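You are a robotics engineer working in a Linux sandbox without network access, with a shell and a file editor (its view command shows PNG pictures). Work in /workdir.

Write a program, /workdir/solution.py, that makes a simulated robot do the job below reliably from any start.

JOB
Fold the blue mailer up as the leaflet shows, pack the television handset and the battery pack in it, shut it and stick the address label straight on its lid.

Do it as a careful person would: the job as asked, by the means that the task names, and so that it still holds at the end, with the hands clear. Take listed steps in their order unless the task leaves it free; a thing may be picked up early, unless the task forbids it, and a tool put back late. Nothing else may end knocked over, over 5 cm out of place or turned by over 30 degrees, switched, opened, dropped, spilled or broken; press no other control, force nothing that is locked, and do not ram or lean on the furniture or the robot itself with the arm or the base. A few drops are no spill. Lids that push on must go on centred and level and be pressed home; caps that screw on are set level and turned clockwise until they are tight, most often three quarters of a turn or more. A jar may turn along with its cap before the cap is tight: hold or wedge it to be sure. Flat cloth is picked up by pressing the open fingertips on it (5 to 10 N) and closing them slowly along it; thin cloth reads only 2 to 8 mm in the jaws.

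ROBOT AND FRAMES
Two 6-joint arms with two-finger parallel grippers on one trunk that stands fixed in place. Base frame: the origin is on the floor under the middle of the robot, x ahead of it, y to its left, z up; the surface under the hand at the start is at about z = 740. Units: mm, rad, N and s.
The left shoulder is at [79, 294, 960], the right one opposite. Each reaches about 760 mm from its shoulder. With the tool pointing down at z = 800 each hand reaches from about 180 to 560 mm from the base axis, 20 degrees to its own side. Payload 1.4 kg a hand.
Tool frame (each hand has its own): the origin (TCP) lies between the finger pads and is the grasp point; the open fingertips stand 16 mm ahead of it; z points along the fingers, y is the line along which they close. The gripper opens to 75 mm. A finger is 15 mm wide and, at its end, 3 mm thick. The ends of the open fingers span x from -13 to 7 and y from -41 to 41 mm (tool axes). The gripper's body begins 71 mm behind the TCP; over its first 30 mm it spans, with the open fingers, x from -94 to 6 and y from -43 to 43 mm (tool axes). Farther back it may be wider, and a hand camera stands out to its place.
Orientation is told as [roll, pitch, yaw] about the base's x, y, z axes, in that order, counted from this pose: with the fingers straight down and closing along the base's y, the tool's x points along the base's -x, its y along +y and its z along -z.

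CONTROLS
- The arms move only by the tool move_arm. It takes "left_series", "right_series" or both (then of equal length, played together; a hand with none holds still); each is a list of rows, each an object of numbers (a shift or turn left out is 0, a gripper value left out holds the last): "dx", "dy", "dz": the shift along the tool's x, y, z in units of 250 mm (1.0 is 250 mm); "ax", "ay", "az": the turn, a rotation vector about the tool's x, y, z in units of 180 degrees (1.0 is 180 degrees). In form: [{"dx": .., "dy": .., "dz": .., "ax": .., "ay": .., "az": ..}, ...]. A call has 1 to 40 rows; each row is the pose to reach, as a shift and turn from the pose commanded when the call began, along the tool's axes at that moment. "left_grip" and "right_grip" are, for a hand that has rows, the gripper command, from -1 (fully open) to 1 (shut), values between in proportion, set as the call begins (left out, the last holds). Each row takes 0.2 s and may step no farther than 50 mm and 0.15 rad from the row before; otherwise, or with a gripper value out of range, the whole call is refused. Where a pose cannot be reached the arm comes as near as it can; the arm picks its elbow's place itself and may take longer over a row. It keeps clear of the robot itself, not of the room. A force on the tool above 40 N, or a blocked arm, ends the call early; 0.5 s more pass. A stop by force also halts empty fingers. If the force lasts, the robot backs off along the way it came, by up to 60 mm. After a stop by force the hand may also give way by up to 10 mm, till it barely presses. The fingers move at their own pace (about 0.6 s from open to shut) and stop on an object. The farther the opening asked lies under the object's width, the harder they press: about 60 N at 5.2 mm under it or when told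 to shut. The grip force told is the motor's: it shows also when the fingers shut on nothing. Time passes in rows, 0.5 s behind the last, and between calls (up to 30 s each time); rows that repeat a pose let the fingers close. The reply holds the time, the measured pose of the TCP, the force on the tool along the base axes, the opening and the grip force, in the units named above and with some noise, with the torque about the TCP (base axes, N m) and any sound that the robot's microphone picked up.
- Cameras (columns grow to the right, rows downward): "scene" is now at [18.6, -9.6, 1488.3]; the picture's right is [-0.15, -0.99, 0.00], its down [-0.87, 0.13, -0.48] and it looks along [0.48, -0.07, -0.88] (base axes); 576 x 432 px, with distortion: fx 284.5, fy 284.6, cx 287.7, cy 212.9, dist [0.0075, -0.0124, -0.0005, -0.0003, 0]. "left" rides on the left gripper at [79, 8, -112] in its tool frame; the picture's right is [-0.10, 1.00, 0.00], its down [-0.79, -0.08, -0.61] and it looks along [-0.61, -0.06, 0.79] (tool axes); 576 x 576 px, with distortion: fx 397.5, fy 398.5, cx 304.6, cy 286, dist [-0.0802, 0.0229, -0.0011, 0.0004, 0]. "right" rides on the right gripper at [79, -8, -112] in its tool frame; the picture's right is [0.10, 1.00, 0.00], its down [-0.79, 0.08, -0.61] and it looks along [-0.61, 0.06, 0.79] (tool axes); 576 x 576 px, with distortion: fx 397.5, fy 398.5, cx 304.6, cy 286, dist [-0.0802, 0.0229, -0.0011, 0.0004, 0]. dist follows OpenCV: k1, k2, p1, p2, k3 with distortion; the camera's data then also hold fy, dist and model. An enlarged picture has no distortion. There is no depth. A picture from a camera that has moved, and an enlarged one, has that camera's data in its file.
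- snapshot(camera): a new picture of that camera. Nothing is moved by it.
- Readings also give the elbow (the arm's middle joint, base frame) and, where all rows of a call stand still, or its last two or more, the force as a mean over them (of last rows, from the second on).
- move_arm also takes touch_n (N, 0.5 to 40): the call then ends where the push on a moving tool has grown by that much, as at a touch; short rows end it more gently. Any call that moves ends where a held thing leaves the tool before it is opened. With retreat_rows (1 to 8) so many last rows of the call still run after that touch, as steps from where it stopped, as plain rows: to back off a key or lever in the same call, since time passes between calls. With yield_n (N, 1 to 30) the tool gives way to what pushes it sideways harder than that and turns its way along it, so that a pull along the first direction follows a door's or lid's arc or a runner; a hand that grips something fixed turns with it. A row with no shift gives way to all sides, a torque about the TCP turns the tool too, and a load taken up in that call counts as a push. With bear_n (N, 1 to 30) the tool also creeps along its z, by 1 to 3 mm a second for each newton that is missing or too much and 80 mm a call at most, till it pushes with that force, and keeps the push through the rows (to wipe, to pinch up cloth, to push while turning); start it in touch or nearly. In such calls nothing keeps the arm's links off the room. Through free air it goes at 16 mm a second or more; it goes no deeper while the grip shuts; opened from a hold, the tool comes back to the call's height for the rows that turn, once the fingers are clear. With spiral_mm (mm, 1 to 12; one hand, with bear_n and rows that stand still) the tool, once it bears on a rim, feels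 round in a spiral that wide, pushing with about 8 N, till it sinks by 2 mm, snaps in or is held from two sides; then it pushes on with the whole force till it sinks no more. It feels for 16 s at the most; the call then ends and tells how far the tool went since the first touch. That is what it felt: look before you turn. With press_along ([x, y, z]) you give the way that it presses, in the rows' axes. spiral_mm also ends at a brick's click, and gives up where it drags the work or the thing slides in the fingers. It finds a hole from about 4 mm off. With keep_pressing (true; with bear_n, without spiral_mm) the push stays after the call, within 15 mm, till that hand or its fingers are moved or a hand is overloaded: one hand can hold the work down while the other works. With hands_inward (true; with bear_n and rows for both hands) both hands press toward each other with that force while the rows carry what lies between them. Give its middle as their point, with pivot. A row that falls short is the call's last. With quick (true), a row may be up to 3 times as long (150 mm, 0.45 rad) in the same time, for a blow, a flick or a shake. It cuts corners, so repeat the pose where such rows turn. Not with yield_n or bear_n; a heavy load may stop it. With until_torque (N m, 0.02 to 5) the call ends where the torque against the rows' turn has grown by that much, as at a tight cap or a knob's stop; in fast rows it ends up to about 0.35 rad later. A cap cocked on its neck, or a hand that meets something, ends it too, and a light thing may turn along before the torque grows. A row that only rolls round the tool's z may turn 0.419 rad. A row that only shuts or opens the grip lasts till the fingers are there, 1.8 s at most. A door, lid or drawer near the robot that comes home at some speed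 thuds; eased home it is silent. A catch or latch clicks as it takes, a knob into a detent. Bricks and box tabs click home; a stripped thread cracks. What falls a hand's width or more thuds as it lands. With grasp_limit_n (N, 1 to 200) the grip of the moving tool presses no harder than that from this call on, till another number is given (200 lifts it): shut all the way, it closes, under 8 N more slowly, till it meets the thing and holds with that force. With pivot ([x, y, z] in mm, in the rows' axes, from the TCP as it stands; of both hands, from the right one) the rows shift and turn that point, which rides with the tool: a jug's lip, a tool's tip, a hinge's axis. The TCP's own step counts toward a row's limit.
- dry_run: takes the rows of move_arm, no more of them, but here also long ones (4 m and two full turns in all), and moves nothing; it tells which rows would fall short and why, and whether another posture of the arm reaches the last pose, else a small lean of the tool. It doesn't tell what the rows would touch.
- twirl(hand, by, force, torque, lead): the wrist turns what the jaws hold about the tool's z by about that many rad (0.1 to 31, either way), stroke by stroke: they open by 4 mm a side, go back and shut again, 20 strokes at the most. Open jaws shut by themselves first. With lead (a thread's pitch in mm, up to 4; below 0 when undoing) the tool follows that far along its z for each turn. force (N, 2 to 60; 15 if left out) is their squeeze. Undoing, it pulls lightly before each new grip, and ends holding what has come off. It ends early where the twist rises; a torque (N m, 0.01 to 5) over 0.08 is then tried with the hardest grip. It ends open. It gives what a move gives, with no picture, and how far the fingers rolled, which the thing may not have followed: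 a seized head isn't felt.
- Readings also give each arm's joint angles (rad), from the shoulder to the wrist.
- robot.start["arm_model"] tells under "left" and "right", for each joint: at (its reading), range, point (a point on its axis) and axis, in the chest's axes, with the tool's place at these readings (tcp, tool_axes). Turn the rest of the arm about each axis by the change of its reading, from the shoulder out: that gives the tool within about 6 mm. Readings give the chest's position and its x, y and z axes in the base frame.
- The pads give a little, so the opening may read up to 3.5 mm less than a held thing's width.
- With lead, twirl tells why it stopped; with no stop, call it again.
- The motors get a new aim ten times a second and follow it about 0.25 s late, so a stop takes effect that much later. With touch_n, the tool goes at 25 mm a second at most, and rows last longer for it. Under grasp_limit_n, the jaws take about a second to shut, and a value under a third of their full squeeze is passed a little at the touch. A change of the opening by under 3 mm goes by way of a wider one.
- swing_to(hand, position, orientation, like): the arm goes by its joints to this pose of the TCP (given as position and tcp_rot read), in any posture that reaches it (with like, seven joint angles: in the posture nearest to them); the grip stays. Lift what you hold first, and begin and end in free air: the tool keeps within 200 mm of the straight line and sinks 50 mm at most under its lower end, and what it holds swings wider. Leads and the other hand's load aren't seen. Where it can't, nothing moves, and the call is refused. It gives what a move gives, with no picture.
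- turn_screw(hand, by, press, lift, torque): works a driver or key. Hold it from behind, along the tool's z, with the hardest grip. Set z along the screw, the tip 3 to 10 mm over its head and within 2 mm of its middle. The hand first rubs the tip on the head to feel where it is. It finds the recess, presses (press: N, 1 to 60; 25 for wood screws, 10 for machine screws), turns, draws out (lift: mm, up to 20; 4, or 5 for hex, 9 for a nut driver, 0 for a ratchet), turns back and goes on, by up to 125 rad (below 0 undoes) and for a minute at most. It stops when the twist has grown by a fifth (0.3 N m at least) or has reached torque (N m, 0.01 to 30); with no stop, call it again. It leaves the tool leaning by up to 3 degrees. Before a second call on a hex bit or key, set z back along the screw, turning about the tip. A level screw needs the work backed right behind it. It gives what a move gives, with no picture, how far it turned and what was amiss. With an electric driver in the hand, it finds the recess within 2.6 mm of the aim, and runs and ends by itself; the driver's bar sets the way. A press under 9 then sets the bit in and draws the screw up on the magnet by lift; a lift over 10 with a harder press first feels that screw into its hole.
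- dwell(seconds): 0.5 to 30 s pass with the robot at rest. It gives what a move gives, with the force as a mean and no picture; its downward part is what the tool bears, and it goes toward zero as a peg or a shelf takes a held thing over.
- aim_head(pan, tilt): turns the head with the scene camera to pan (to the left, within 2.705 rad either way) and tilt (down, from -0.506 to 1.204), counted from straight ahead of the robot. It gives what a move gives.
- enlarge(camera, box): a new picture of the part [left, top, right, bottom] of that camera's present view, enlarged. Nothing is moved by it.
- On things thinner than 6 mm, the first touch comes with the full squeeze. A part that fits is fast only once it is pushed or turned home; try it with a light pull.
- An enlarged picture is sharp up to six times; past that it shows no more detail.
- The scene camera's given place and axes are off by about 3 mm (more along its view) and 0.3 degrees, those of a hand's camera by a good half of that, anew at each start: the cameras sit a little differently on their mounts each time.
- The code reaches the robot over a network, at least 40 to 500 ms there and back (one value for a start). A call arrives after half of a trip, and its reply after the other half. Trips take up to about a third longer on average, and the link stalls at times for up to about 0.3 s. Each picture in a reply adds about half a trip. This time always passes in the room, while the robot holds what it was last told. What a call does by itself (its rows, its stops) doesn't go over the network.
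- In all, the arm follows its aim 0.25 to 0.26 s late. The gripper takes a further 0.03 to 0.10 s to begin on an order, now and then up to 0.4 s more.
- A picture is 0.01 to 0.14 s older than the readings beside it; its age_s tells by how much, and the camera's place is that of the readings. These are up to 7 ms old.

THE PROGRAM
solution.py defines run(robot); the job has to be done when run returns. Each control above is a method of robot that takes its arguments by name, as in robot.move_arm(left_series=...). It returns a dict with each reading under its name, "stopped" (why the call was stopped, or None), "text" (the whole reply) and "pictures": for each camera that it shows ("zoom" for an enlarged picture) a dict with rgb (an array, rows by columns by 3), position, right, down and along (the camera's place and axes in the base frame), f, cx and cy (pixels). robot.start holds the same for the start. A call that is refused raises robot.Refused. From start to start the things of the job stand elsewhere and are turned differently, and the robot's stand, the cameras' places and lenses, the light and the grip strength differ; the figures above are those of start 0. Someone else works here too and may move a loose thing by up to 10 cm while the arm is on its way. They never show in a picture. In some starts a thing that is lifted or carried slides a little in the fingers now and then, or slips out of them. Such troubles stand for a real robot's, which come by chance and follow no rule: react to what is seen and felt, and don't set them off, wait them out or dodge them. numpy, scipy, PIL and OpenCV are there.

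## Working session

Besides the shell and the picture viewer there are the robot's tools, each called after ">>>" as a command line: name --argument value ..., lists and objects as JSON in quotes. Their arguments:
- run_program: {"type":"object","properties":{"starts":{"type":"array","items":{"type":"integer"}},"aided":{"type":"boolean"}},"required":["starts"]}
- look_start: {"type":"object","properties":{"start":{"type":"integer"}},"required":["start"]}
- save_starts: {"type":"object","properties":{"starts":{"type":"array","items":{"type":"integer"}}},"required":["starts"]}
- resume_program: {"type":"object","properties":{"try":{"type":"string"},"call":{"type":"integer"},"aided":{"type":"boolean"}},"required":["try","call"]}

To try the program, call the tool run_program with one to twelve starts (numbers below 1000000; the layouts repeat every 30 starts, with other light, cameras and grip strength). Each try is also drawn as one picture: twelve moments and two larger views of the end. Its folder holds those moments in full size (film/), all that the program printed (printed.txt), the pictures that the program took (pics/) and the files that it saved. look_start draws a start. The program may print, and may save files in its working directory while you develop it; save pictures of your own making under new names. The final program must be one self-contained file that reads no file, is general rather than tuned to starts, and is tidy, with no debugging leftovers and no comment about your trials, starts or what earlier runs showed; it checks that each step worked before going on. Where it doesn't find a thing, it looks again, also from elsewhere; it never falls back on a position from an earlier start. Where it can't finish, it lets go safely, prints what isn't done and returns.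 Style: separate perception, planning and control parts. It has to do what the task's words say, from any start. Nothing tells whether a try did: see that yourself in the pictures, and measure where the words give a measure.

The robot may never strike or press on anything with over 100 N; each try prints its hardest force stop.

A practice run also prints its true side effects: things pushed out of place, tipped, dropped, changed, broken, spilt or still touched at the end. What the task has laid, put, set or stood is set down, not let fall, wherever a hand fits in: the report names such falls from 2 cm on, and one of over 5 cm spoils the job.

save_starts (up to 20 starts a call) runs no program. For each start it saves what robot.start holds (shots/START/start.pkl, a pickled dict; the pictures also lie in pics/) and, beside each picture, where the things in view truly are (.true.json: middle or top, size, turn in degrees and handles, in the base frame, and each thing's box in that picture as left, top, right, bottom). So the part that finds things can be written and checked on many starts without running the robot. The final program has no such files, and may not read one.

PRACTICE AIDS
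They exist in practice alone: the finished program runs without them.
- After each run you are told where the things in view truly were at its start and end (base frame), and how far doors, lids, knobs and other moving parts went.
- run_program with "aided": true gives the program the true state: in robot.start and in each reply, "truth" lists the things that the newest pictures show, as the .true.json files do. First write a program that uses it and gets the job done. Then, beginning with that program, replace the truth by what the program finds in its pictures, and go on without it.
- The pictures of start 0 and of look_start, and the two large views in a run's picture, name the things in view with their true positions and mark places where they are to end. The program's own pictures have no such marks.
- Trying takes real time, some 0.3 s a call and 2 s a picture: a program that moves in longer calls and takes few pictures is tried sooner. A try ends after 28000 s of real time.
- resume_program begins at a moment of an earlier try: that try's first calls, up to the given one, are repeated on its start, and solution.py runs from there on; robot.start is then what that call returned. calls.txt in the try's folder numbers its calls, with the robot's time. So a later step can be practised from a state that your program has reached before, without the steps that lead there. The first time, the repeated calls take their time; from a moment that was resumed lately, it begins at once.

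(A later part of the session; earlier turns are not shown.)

View /workdir/pics/s.png

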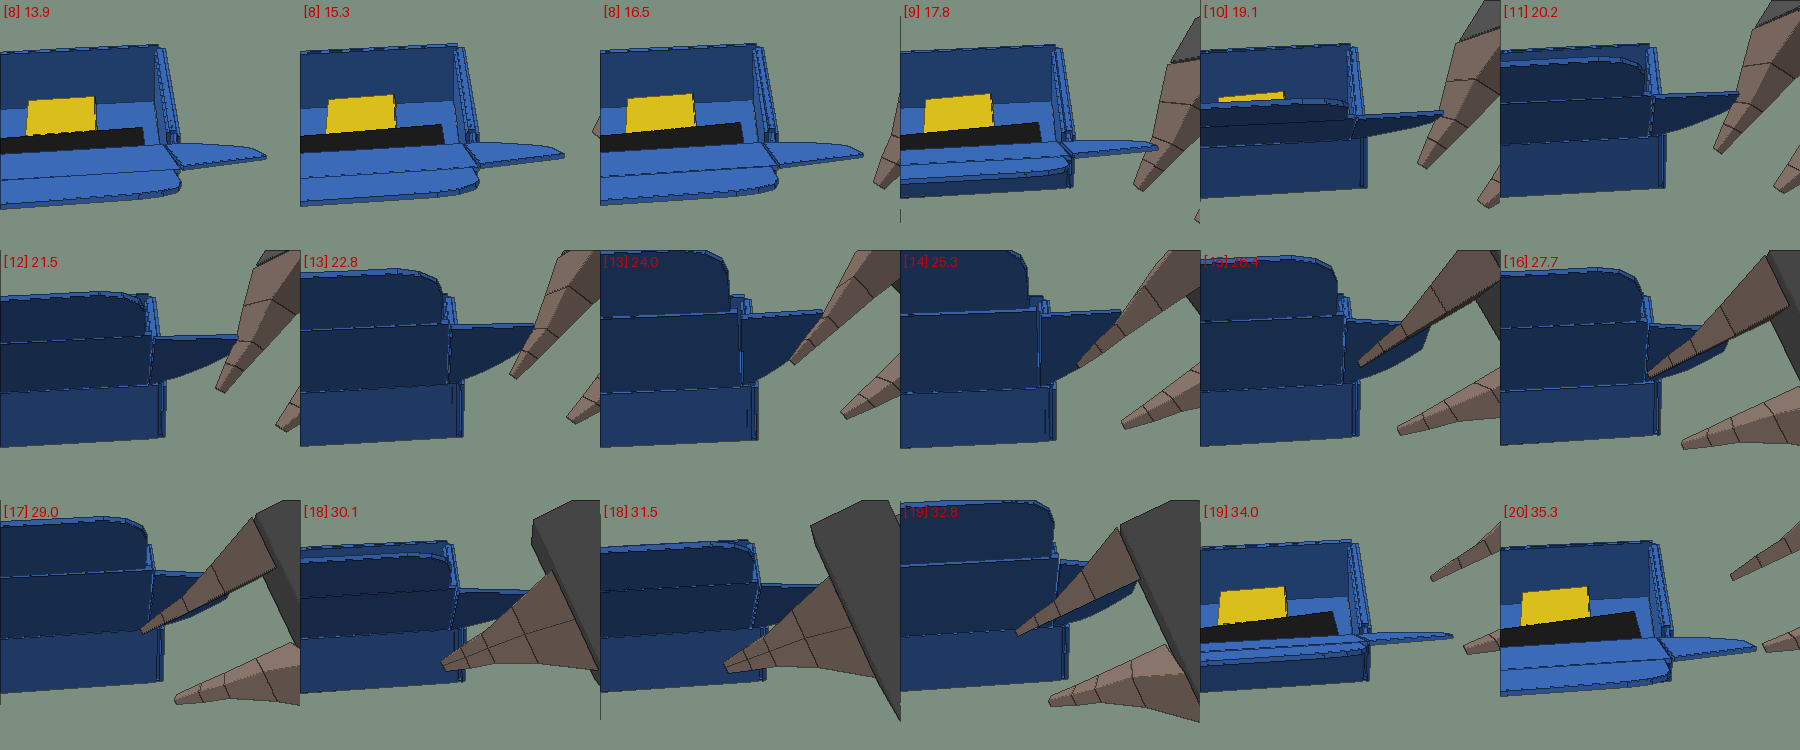

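```bash
cd /workdir; ls; wc -l src/*.py dev/*.py; cat src/a_geometry.py
```

```text
dev
pics
runs
shots
solution.py
src
start0
   203 src/a_geometry.py
   263 src/b_perception.py
   137 src/b_things.py
   386 src/c_planning.py
   253 src/d_control.py
   112 src/e_job.py
   214 src/f_walls.py
   131 src/g_pack.py
    12 dev/a1.py
    39 dev/a2.py
    29 dev/a3.py
    20 dev/a4.py
    13 dev/a5.py
    20 dev/aided.py
    25 dev/blank.py
     8 dev/build.py
    56 dev/clear.py
    92 dev/ctl.py
   111 dev/dev.py
    19 dev/e1.py
    44 dev/e10.py
    32 dev/e11.py
    23 dev/e12.py
    17 dev/e2.py
    20 dev/e3.py
    26 dev/e4.py
    27 dev/e5.py
    25 dev/e6.py
    24 dev/e7.py
    22 dev/e8.py
    23 dev/e9.py
    23 dev/fit_hull.py
    50 dev/fit_hull2.py
    51 dev/h.py
    25 dev/kin.py
    88 dev/lib.py
    23 dev/oracle.py
    11 dev/r1.py
    12 dev/r2.py
    15 dev/r3.py
    25 dev/r4.py
    11 dev/r5.py
    21 dev/r6.py
    23 dev/r7.py
     6 dev/r8.py
    15 dev/sheet.py
   169 dev/sim.py
     8 dev/sub.py
    19 dev/util.py
     6 dev/zs.py
  3027 total
"""Fold the blue mailer, pack the handset and the battery pack, shut it and label it.

Lengths are in mm, forces in N and angles in degrees unless a name says otherwise.
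The mailer's frame has u along its long side (to the right when the lid points away
from the robot), v toward the lid and w up from the table.
"""
import re
from collections import namedtuple
from copy import copy
from dataclasses import dataclass, field, replace

import cv2
import numpy as np
from scipy import ndimage, sparse
from scipy.optimize import least_squares
from scipy.sparse.csgraph import dijkstra
from scipy.spatial.transform import Rotation


class Setback(Exception):
    """A step did not work; it may be tried again."""


class Slip(Setback):
    """What the fingers held has left them."""


# ======================================================================================
# Geometry: frames, the mailer's panels and the arms
# ======================================================================================

TABLE = 740.0
CARD = 2.2
LEFT, RIGHT = -1, 1
SIDES = (RIGHT, LEFT)
HAND_NAME = {LEFT: "left", RIGHT: "right"}
U, V, UP = np.eye(3)
TOOL_DOWN = np.diag([-1.0, 1.0, -1.0])


def vec(*values):
    return np.array(values, float)


def unit(v):
    return v / np.linalg.norm(v, axis=-1, keepdims=True)


def rotation(rotvec):
    """Rotation matrix of a rotation vector in rad."""
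    angle = np.sqrt(np.dot(rotvec, rotvec))
    if angle < 1e-12:
        return np.eye(3)
    x, y, z = np.asarray(rotvec) / angle
    cross = np.array([[0, -z, y], [z, 0, -x], [-y, x, 0]])
    return np.eye(3) + np.sin(angle) * cross + (1 - np.cos(angle)) * cross @ cross


def rotvec(matrix):
    return Rotation.from_matrix(matrix).as_rotvec()


def turn(axis, degrees):
    return rotation(np.radians(degrees) * axis)


def cos(degrees):
    return np.cos(np.radians(degrees))


def sin(degrees):
    return np.sin(np.radians(degrees))


def wrap(degrees, period=360.0):
    return (degrees + period / 2) % period - period / 2


@dataclass
class Place:
    """Where a thing lies on the table."""
    x: float
    y: float
    yaw: float

    @property
    def axes(self):
        return turn(UP, self.yaw)

    @property
    def origin(self):
        return vec(self.x, self.y, TABLE)

    def world(self, points):
        return np.asarray(points, float) @ self.axes.T + self.origin

    def local(self, points):
        return (points - self.origin) @ self.axes

    def distance(self, other):
        return np.hypot(self.x - other.x, self.y - other.y)


Panel = namedtuple("Panel", "parent hinge axis outline")


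def _panels():
    """The blank's panels, parents first, with their outlines as it lies flat."""
    panels = {}

    def add(name, parent, hinge, axis, outline):
        flat = np.array([(u, v, CARD / 2) for u, v in outline], float)
        if np.cross(flat, np.roll(flat, -1, 0))[:, 2].sum() < 0:
            flat = flat[::-1]
        panels[name] = Panel(parent, vec(*hinge, CARD / 2), axis, flat)

    def across(half):
        return half + [(-u, v) for u, v in half[::-1]]

    def along(side, half):
        return [(side * u, v) for u, v in half + [(u, -v) for u, v in half[::-1]]]

    add("base", None, (0, 0), U, across([(98.3, -54), (98.3, 54)]))
    add("front", "base", (0, -54), -U, across([(95, -54), (95, -114.5), (10.3, -114.5)]))
    add("back", "base", (0, 54), U, across([(95, 54), (95, 115.2)]))
    add("lid", "back", (0, 115.2), U, across([(87, 115.2), (87, 220)]))
    corner = [(62 + 20 * cos(a), 253.3 + 20 * sin(a)) for a in (0, 30, 60, 90)]
    add("flap", "lid", (0, 220), U, across([(82, 220)] + corner))
    ear = [(95, 56.8), (141.5, 56.8), (144.2, 59.5), (144.2, 97), (119.5, 110.5), (95, 112.3)]
    wing = [(87, 117.3), (97, 119.5), (107, 124.5), (117, 133), (126, 143.5), (133, 153.5),
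            (138.5, 163), (138.5, 194), (87, 211.5)]
    for s in SIDES:
        add(("front ear", s), "front", (95 * s, 0), -s * V, [(s * u, -v) for u, v in ear])
        add(("back ear", s), "back", (95 * s, 0), -s * V, [(s * u, v) for u, v in ear])
        add(("wing", s), "lid", (87 * s, 0), -s * V, [(s * u, v) for u, v in wing])
        add(("outer", s), "base", (98.3 * s, 0), -s * V, along(s, [(98.3, 55), (159.3, 55)]))
        add(("top", s), ("outer", s), (159.3 * s, 0), -s * V, along(s, [(159.3, 52), (166, 51.6)]))
        add(("inner", s), ("top", s), (166 * s, 0), -s * V, along(s, [(166, 51.6), (224.5, 48.3)]))
    return panels


PANELS = _panels()


def panel_frames(angles):
    """For each panel the rotation and shift that take its flat points to the folded ones."""
    frames = {"base": (np.eye(3), np.zeros(3))}
    for name, panel in PANELS.items():
        if panel.parent is not None:
            axes, shift = frames[panel.parent]
            fold = turn(panel.axis, angles.get(name, 0.0))
            frames[name] = axes @ fold, shift + axes @ (panel.hinge - fold @ panel.hinge)
    return frames


def folded(angles, name, point):
    """Where a point (u, v, w) of the flat blank, on the given panel, is after folding."""
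    axes, shift = panel_frames(angles)[name]
    return axes @ np.asarray(point, float) + shift


class Arm:
    """Kinematics of one arm's six moving joints (rad), from the robot's own model."""
    MOVING = [0, 1, 3, 4, 5, 6]

    def __init__(self, model, chest):
        self.home = np.array(model["at"])[self.MOVING]
        self.low, self.high = np.array(model["range"])[self.MOVING].T
        self.points = np.array(model["point"])[self.MOVING] + chest
        self.axes = unit(np.array(model["axis"])[self.MOVING])
        self.tcp = np.array(model["tcp"]) + chest
        self.tool = Rotation.from_matrix(np.array(model["tool_axes"]).T).as_matrix()

    def chain(self, q):
        """The TCP, the tool's axes, and a point on each joint's axis with that axis."""
        total, shift, points, axes = np.eye(3), np.zeros(3), [], []
        for point, axis, angle in zip(self.points, self.axes, q - self.home):
            points.append(total @ point + shift)
            axes.append(total @ axis)
            step = rotation(axis * angle)
            shift = shift + total @ (point - step @ point)
            total = total @ step
        return total @ self.tcp + shift, total @ self.tool, np.array(points), np.array(axes)

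    def pose(self, q):
        return self.chain(q)[:2]

    def jacobian(self, q, at):
        tcp, tool, points, axes = self.chain(q)
        return np.vstack([np.cross(axes, tcp + tool @ at - points).T, axes.T])

    def solve(self, tcp, tool, q):
        """The joint angles near q that reach a pose, and what is left of the error."""
        weights = vec(1, 1, 1, 200, 200, 200)
        for _ in range(40):
            now, now_tool, points, axes = self.chain(q)
            error = np.r_[tcp - now, rotvec(tool @ now_tool.T)] * weights
            if np.abs(error).max() < 0.03:
                break
            jacobian = np.vstack([np.cross(axes, now - points).T, axes.T]) * weights[:, None]
            step = np.linalg.solve(jacobian.T @ jacobian + 25 * np.eye(6), jacobian.T @ error)
            q = np.clip(q + step * min(1, 0.5 / np.abs(step).max()), self.low, self.high)
        return q, np.abs(error).max()
```

```bash
cd /workdir; cat src/c_planning.py
```

```text
# ======================================================================================
# Planning: where the fingers go to fold, pack and label
# ======================================================================================

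TIP = vec(1, 0, 16)         # the end of the shut fingers in the tool's frame
OPEN = 75.0
CREASE_GIVES = 15.0         # the angle from which a fresh crease keeps some of its fold
CREASE_MOMENT = 1.1         # N mm for each mm of a crease, once it gives
FRONT_EDGE = vec(-26, -114.5)
FLAT_PLACE = Place(300, 70, -90)    # where the flat blank is clear of the trunk and the leaflet
WORK_PLACE = Place(415, 70, -90)    # where the mailer is folded once its lid is off the table
LID_PLACES = {RIGHT: Place(400, 70, -122), LEFT: Place(380, 20, -78)}   # where each hand reaches the lid
FLAP_FOLD = 116.0           # how far the tuck flap is creased
WALL_STOP = 139.0           # how far a wall folds before its ears meet the card


@dataclass
class Way:
    """A pose of the tool, told by where its point `at` is, and the push it exerts there."""
    point: np.ndarray
    axes: np.ndarray
    force: np.ndarray = field(default_factory=lambda: np.zeros(3))
    at: np.ndarray = field(default_factory=TIP.copy)
    rows: int = 1

    @property
    def tcp(self):
        return self.point - self.axes @ self.at

    def moved(self, shift=0.0, force=(0, 0, 0), rows=1):
        return Way(self.point + shift, self.axes, vec(*force), self.at, rows)

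    def toward(self, other, share):
        point = self.tcp + self.axes @ other.at
        return Way(point + (other.point - point) * share,
                   self.axes @ rotation(rotvec(self.axes.T @ other.axes) * share),
                   self.force + (other.force - self.force) * share, other.at)


def tool(camera, lean=0.0, toward=None):
    """Tool axes with the camera on the given side and the fingers leaning `toward`."""
    camera = unit(camera)
    axes = np.column_stack([camera, np.cross(-UP, camera), -UP])
    return turn(unit(np.cross(-UP, camera if toward is None else toward)), lean) @ axes


def leading(axes, direction):
    """The point of the shut fingers' end that is foremost in a direction."""
    x, y, _ = direction @ axes
    return TIP + vec(7 * np.tanh(6 * x), 3 * np.tanh(6 * y), 0)


def crease_length(name):
    panel = PANELS[name]
    on_hinge = np.abs((panel.outline - panel.hinge) @ np.cross(panel.axis, UP)) < 0.5
    return np.ptp(panel.outline[on_hinge] @ panel.axis)


def lever_of(name, point):
    """How far a point (u, v) of a panel is from the panel's crease."""
    panel = PANELS[name]
    return abs((vec(*point, 0) - panel.hinge) @ np.cross(panel.axis, UP))


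def rest_after(angle):
    """The angle to which a crease springs back after a brief fold."""
    return 0.55 * (angle - CREASE_GIVES)


def crease_moment(name, angle, rest):
    """What a crease pushes back with (N mm): a spring up to its farthest fold, then it gives."""
    farthest = CREASE_GIVES + max(rest / 0.55, rest)
    share = np.clip((angle - rest) / (farthest - rest), 0, 1)
    return crease_length(name) * share * CREASE_MOMENT


@dataclass
class Mailer:
    place: Place
    angles: dict

    def way(self, point, axes, force=(0, 0, 0), at=TIP, rows=1):
        """A way given in the mailer's frame."""
        frame = self.place.axes
        return Way(self.place.world(point), frame @ axes, frame @ vec(*force), vec(*at), rows)

    def bent(self, changes):
        return Mailer(self.place, {**self.angles, **changes})

    def slope(self, name, edge):
        """How far a panel's free edge has risen from the table, as an angle."""
        rise = folded(self.angles, name, (*edge, 0))[2] / lever_of(name, edge)
        return np.degrees(np.arcsin(np.clip(rise, 0, 1)))

    def push(self, name, point, angle, axes, load=1.0, clear=0.0, at=None):
        """The fingers on the outside of a panel (`clear` mm off it), folding it to an angle."""
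        frame, shift = panel_frames({**self.angles, name: angle})[name]
        flat = vec(*point, -clear)
        force = load * crease_moment(name, angle, self.angles[name]) / lever_of(name, point)
        normal = frame @ UP
        return self.way(frame @ flat + shift, axes, normal * force,
                        leading(axes, normal) if at is None else at)

    def push_edge(self, name, edge, angle, axes, thrust, overlap=0.0, gap=0.0, load=1.0):
        """A finger's back on a panel's free edge, thrusting it toward its crease as it rises.

        The finger reaches `overlap` mm past the edge; once the panel leans away from the finger,
        it is the tip that pushes, on the panel's face.
        """
        frame = panel_frames({**self.angles, name: angle})[name][0]
        flat_inward = np.cross(PANELS[name].axis, UP)
        inward, normal = frame @ flat_inward, frame @ UP
        ahead = np.sign(flat_inward @ axes[:, 1])
        tip = leading(axes, flat_inward) + vec(0, ahead * gap / 2, 0)
        shaft = unit(vec(0, ahead * 0.19, -1))
        if normal @ axes @ shaft < 0:
            return self.push(name, edge + flat_inward[:2] * overlap, angle, axes, load, at=tip)
        way = self.push(name, edge, angle, axes, load, at=tip + shaft * overlap)
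        thrust *= min(normal @ axes @ shaft * 2, 1)
        return way.moved(force=way.force + self.place.axes @ inward * thrust)


def heading(degrees):
    return vec(cos(degrees), sin(degrees), 0)


def between(first, last, step=14.0):
    """Even steps after the first value, up to the last."""
    return np.linspace(first, last, int(np.ceil(abs(last - first) / step)) + 1)[1:]


def prying(mailer, name, edge, slope, axes):
    """A finger that raises a panel by its edge; an inner wall bends at three creases."""
    mailer, thrust = mailer.bent({name: 0.0}), np.interp(slope, (25, 54), (9.5, 3))
    if name[0] == "inner":
        outer = np.interp(slope, (20, 54), (0, 12))
        slope = (slope - outer) / 2
        mailer = mailer.bent({("outer", name[1]): outer, ("top", name[1]): slope})
    return mailer.push_edge(name, edge, slope, axes, thrust)


def holding(mailer, side):
    """A hand that holds the base down, leaning in over its own side wall."""
    u, lean = (38, 30) if mailer.angles["outer", side] > 60 else (45, 33)
    return mailer.way((u * side, 0, CARD), tool(side * U, lean, -side * U), -18 * UP)


def resisting(holder, way):
    """A holding hand that takes up its share of the other hand's push."""
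    return holder.moved(force=holder.force - 0.55 * way.force * (1, 1, 0))


def on_wing(mailer, wall, lid=0.0, load=1.0):
    """The right fingers shut on the right wing, holding the back wall and the lid at two angles."""
    wing = np.interp(wall, (0, 70), (48, 20))
    frame, shift = panel_frames({"back": wall, "lid": lid, ("wing", RIGHT): wing})["wing", RIGHT]
    axes = frame @ turn(UP, 8) @ tool(-V, 90, -U)
    tip = frame @ vec(109, 176, CARD / 2) + shift
    moment = crease_moment("back", wall, mailer.angles["back"]) + 1
    force = (moment + 0.7 * crease_moment("lid", -lid, -mailer.angles["lid"])) / 61
    line = folded({"back": wall}, "back", (tip[0], 54 + moment / force, CARD / 2))
    return mailer.way(line, axes, force * load * turn(U, wall) @ UP, TIP + (line - tip) @ axes)


def tipping(mailer, angle):
    """The right fingers on the lid, tipping the blank back about its back crease."""
    point = folded(mailer.angles, "lid", (35, 165, CARD))
    return mailer.way(V * 54 + turn(U, -angle) @ (point - V * 54), tool(U, 30, V))


def at_front_wall(angle):
    """The axes of the left hand at the front wall: it leans outward, and over as the wall folds."""
    share = np.interp(angle, (55, 110), (0, 1))
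    return turn(U, 29 + 10 * share) @ turn(V, -22) @ tool(heading(184 - 18 * share))


def behind_front_wall(mailer, angle, load=1.0):
    """The left fingers behind the front wall as it folds."""
    thrust, overlap = load * np.interp(angle, (45, 70), (5, 0)), np.interp(angle, (40, 80), (15, 20))
    return mailer.push_edge("front", FRONT_EDGE, angle, at_front_wall(angle), thrust, overlap, load=load)


def behind_ear(mailer, side, angle, load=1.0, clear=0.0):
    """The fingers under the lid's wing, pushing a back ear forward; its wall gives a little."""
    ear = ("back ear", side)
    wall = np.interp(angle - mailer.angles[ear], (0, 20), (mailer.angles["back"], 93))
    return mailer.bent({"back": wall}).push(ear, (side * 133, 76), angle, tool(-V, 58, -side * U), load, clear)


def on_ear(mailer, wall, side, angle):
    """The fingers shut on an ear from above, holding it at an angle and its wall near upright."""
    back, lean, upright = (1, 32, 88) if wall == "back" else (-1, 0, 85)
    stand = np.interp(angle, (20, 100), (mailer.angles[wall], upright))
    frame, shift = panel_frames({wall: stand, (wall + " ear", side): angle})[wall + " ear", side]
    camera, ahead = side * back * U, -back * V
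    axes = turn(UP, -side * back * lean) @ np.column_stack([camera, np.cross(ahead, camera), ahead])
    return mailer.way(frame @ vec(side * (127 - 2 * back), back * 83, CARD / 2) + shift, frame @ axes)


def at_side_wall(side, forward=4.0, inward=4.0):
    return turn(V, inward * side) @ tool(-V, forward, V)


# Strokes that roll a side wall: the opening, and for each way the inner fingertip's u and w,
# the hand's lean and the push's u and w.
WEDGE = (0, ((196, 54, 18, -3, 0), (188, 40, 38, -2.5, 0), (175, 21, 43, -2.5, 0), (161, 12, 43, -3, 0)))
LIFT = (0, ((150, 28, 40, -1.5, 1.5), (132, 44, 35, -2, 1), (103, 52, 28, -3, 0), (99, 73, 25, -2, 0)))
STRADDLE = (56, ((110, 105, 25, 0, 0), (96, 84, 25, 0, 0)))
TUCK = ((56, ((74, 74, 25, -1, -2), (50, 66, 25, -2, -2))), (50, ((52, 53, 10, -1, -3),)),
        (45, ((55, 40, 3, 0, -2),)), (34, ((66, 28, 0, 0, -2),)), (20, ((80, 25, 0, 0, -2),)))


def rolling(mailer, side, stroke):
    gap, ways = stroke
    return [mailer.way((side * u, 0, w), at_side_wall(side, np.interp(u, (111, 186), (13, 4)), lean),
                       (side * out, 0, up), TIP + vec(0, side * (gap / 2 + 1), 0), 3)
            for u, w, lean, out, up in ways]


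def pinching(mailer, side, height, push, rows=5):
    """The fingers on both faces of a rolled side wall, pushing down."""
    return mailer.way((95 * side, -4, height), at_side_wall(side, 13, 0), -push * UP, rows=rows)


# How a thing is packed: its widths across the axes that may be gripped, the fingers' pitch, the
# camera's heading in the mailer's frame, the v at which it is lowered and laid down, and its roll.
PACKING = {HANDSET: ({0: HANDSET.width}, 0, 180, 8, 25, 8),
           BATTERY: ({90: BATTERY.length}, 12, 270, -27, -20, 0)}
Grasp = namedtuple("Grasp", "camera pitch width")


def grasps(place, across, pitches):
    """Grasps of a lying thing, given its widths across some of its axes, least leaning first."""
    options = [Grasp((place.yaw + axis + half) % 360, pitch, width) for pitch in pitches
               for axis, width in across.items() for half in (0, 180)]
    return sorted(options, key=lambda g: 2 * g.pitch + 0.3 * abs(g.camera - 170) + g.width)


def on_thing(point, grasp, height=0.0):
    """The fingers astride a thing whose underside is at a point or some way above it."""
    side = heading(grasp.camera)
    axes = tool(side, grasp.pitch, -side)
    lowest = TIP + vec(7, 0, 0)
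    return Way(point + 6 * side + (3 + height) * UP, axes, at=lowest)


def carrying(points, grasp, camera):
    """Ways through points, with the camera going round by the robot's side to a new heading."""
    lengths = np.cumsum(np.linalg.norm(np.diff(points, axis=0)[:, :2], axis=1)) + 1
    lengths = np.r_[0, lengths] / lengths[-1]
    shares = np.unique(np.r_[lengths, 0.35, 0.7])
    return [on_thing(vec(*(np.interp(share, lengths, axis) for axis in np.transpose(points))),
                     grasp._replace(camera=grasp.camera + (camera - grasp.camera) * share))
            for share in shares]


def on_wall_top(mailer, side):
    """A hand that holds the folded tray down, clear of the lid's sweep."""
    return mailer.way((95 * side, 0, 63), tool(side * U - 0.4 * V, 42, -side * U), -16 * UP)


def on_side_wall(mailer, side, height=40.0):
    """The fingers on both faces of a locked side wall, clear of the lid."""
    return mailer.way((95 * side, -8, height), at_side_wall(side, 22, 0))


def on_flap(mailer, angle, load=1.0):
    """The right fingers shut on the tuck flap from its side; the lid goes back as it folds."""
    rest = mailer.angles["lid"]
    lid = rest + load * np.interp(angle, (30, FLAP_FOLD), (0, 1)) * (27 - mailer.angles["back"] - rest)
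    frame, shift = panel_frames({**mailer.angles, "lid": lid, "flap": angle})["flap"]
    return mailer.way(frame @ vec(54, 238, CARD / 2) + shift, frame @ turn(UP, 32) @ tool(-V, 90, -U))


def at_wing(mailer, side, angle):
    """The axes of a hand that folds a wing: it leans in farther as the wing goes over."""
    share = np.interp(angle, (30, 115), (0, 1))
    return (panel_frames(mailer.angles)["lid"][0] @ turn(UP, 12 * share * side)
            @ turn(V, (32 + 36 * share) * side) @ tool(-V))


def behind_wing(mailer, side, angle, gap):
    """The inner one of the open fingers behind a wing, pushing across the lid and not against it."""
    thrust = np.interp(angle, (18, 30, 45, 70), (6, 3.5, 2, 0.7))
    return mailer.push_edge(("wing", side), vec(138.5 * side, 175), angle, at_wing(mailer, side, angle),
                            thrust, 23, gap)


def round_wing(mailer, side):
    """The fingers on both sides of the lid and its folded wing."""
    return mailer.way(folded(mailer.angles, "lid", (60 * side, 172, -2)), at_wing(mailer, side, 180))


def on_lid(mailer, slope, point, load=1.0, clear=0.0):
    """The left fingers on the outside of the lid, which they bring over to a slope."""
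    wall = np.interp(load * (slope - mailer.angles["back"] - mailer.angles["lid"]), (0, 20),
                     (mailer.angles["back"], 91))
    axes = tool(-V, np.interp(slope, (60, 150), (70, 45)), U)
    return mailer.bent({"back": wall}).push("lid", point, slope - wall, axes, load, clear)


def at_flap(mailer, slope, angle, lever, load=1.0, clear=0.0):
    """The right fingers on the outside of the tuck flap, with the lid at a slope."""
    bent = mailer.bent({"back": 90, "lid": slope - 90})
    return bent.push("flap", (22, 220 + lever), angle, tool(U, 55, unit(V - 0.3 * U)), load, clear)


def route(start, goal, hindrance, low, cell):
    """Places through which the flat blank slides to a goal over the least hindrance."""
    radius, yaws = int(310 / cell), goal.yaw + np.arange(0, 360, 10.0)
    padded = np.pad(hindrance.astype(np.float32), radius)
    x, y = (low[i] + cell * np.arange(hindrance.shape[i]) for i in range(2))
    rows, columns = (x > 245) & (x < 485), (y > -205) & (y < 155)
    toll = 1 + np.array([cv2.matchTemplate(padded, cv2.dilate(
        blank_mask(yaw, cell, radius), np.ones((3, 3))).astype(np.float32), cv2.TM_CCORR
    )[rows][:, columns] for yaw in yaws]).clip(0)
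    nodes = np.stack(np.meshgrid(yaws, x[rows], y[columns], indexing="ij"), -1).reshape(-1, 3)
    index = np.arange(toll.size).reshape(toll.shape)
    graph = sparse.csr_matrix((toll.size, toll.size))
    for step in list(np.ndindex(3, 3, 3))[:13]:
        step = np.array(step) - 1
        a, b = (grid[:, 1:-1, 1:-1].ravel() for grid in (index, np.roll(index, step, (0, 1, 2))))
        cost = np.linalg.norm(step * (2.5, 1, 1)) * (toll.ravel()[a] + toll.ravel()[b])
        graph += sparse.csr_matrix((cost, (a, b)), graph.shape)
    inner = index[:, 1:-1, 1:-1].ravel()
    first, last = (inner[(np.abs(wrap(nodes[inner, 0] - p.yaw))
                          + np.abs(nodes[inner, 1:] - (p.x, p.y)).sum(1)).argmin()]
                   for p in (start, goal))
    toward, path = dijkstra(graph, False, last, True)[1], [first]
    while path[-1] != last:
        path.append(toward[path[-1]])
    places = [start] + [Place(*nodes[i, [1, 2, 0]]) for i in path[2:-1:2]] + [goal]
    turns = np.unwrap([place.yaw for place in places], period=360)
    return [replace(place, yaw=yaw) for place, yaw in zip(places, turns)]


def dragging(side, spot):
    """The axes of a hand that presses on a spot: it leans away from the other and from afar."""
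    far = np.interp(spot[0], (270, 450), (-0.3, 1))
    return tool(-side * V, 16 + 8 * max(far, 0), unit(side * V + far * U))


def drag_points(path):
    """Two points of the blank that stay side by side and within reach along a path."""
    middle = Place(max(p.x for p in path), path[0].y, (path[0].yaw + path[-1].yaw) / 2)
    nearer = np.clip(middle.x - 420, 0, 35)
    inside = cv2.erode(blank_mask(0, 1.0, 300), np.ones((27, 27)))
    points = {}
    for side in SIDES:
        trials = [middle.axes.T @ vec(-nearer, -y * side, CARD) for y in range(135, 60, -5)]
        points[side] = next((p for p in trials if inside[int(p[0]) + 300, int(p[1]) + 300]),
                            trials[-1])
    return points


def viewing(point, target):
    """A way at a point from which the hand's camera has the target in view."""
    away = (point - target) * (1, 1, 0) - vec(90, 0, 0)
    pitch = np.degrees(np.arctan2(np.linalg.norm(away), point[2] - target[2] + 128))
    return Way(point, tool(away, np.clip(pitch - 38, 0, 25), -unit(away)))


def first_stations(place):
    """Pairs of poses from which both hands see the blank, wherever it lies."""
    return [{side: viewing(vec(x, -y * side, TABLE + height), place.world(V * 60))
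             for side in SIDES} for x, y, height in ((390, 230, 130), (300, 130, 120), (250, 240, 190))]


def working_stations():
    """Pairs of poses like those of the folding, from which the hands see the blank."""
    mailer = Mailer(replace(WORK_PLACE, x=WORK_PLACE.x - 50), {})

    def poses(side):
        out = side * U
        return [mailer.way((150 * side, 0, 110), tool(out - 0.2 * V, 10, -out)),
                mailer.way((130 * side, -20, 120), tool(-0.8 * out - 0.6 * V, 35)),
                mailer.way((100 * side, -60, 110), tool(-V, 40, -out)),
                mailer.way((110 * side, -90, 120), tool(0.5 * out - V, 20, V - 0.5 * out))]
    return [dict(zip(SIDES, pair)) for pair in zip(*map(poses, SIDES))]


def watching(mailer, side):
    """A pose beside the mailer from which the hand's camera sees all of it."""
    return mailer.way((230 * side, -40, 130), tool(-V, 50, -side * U))
```

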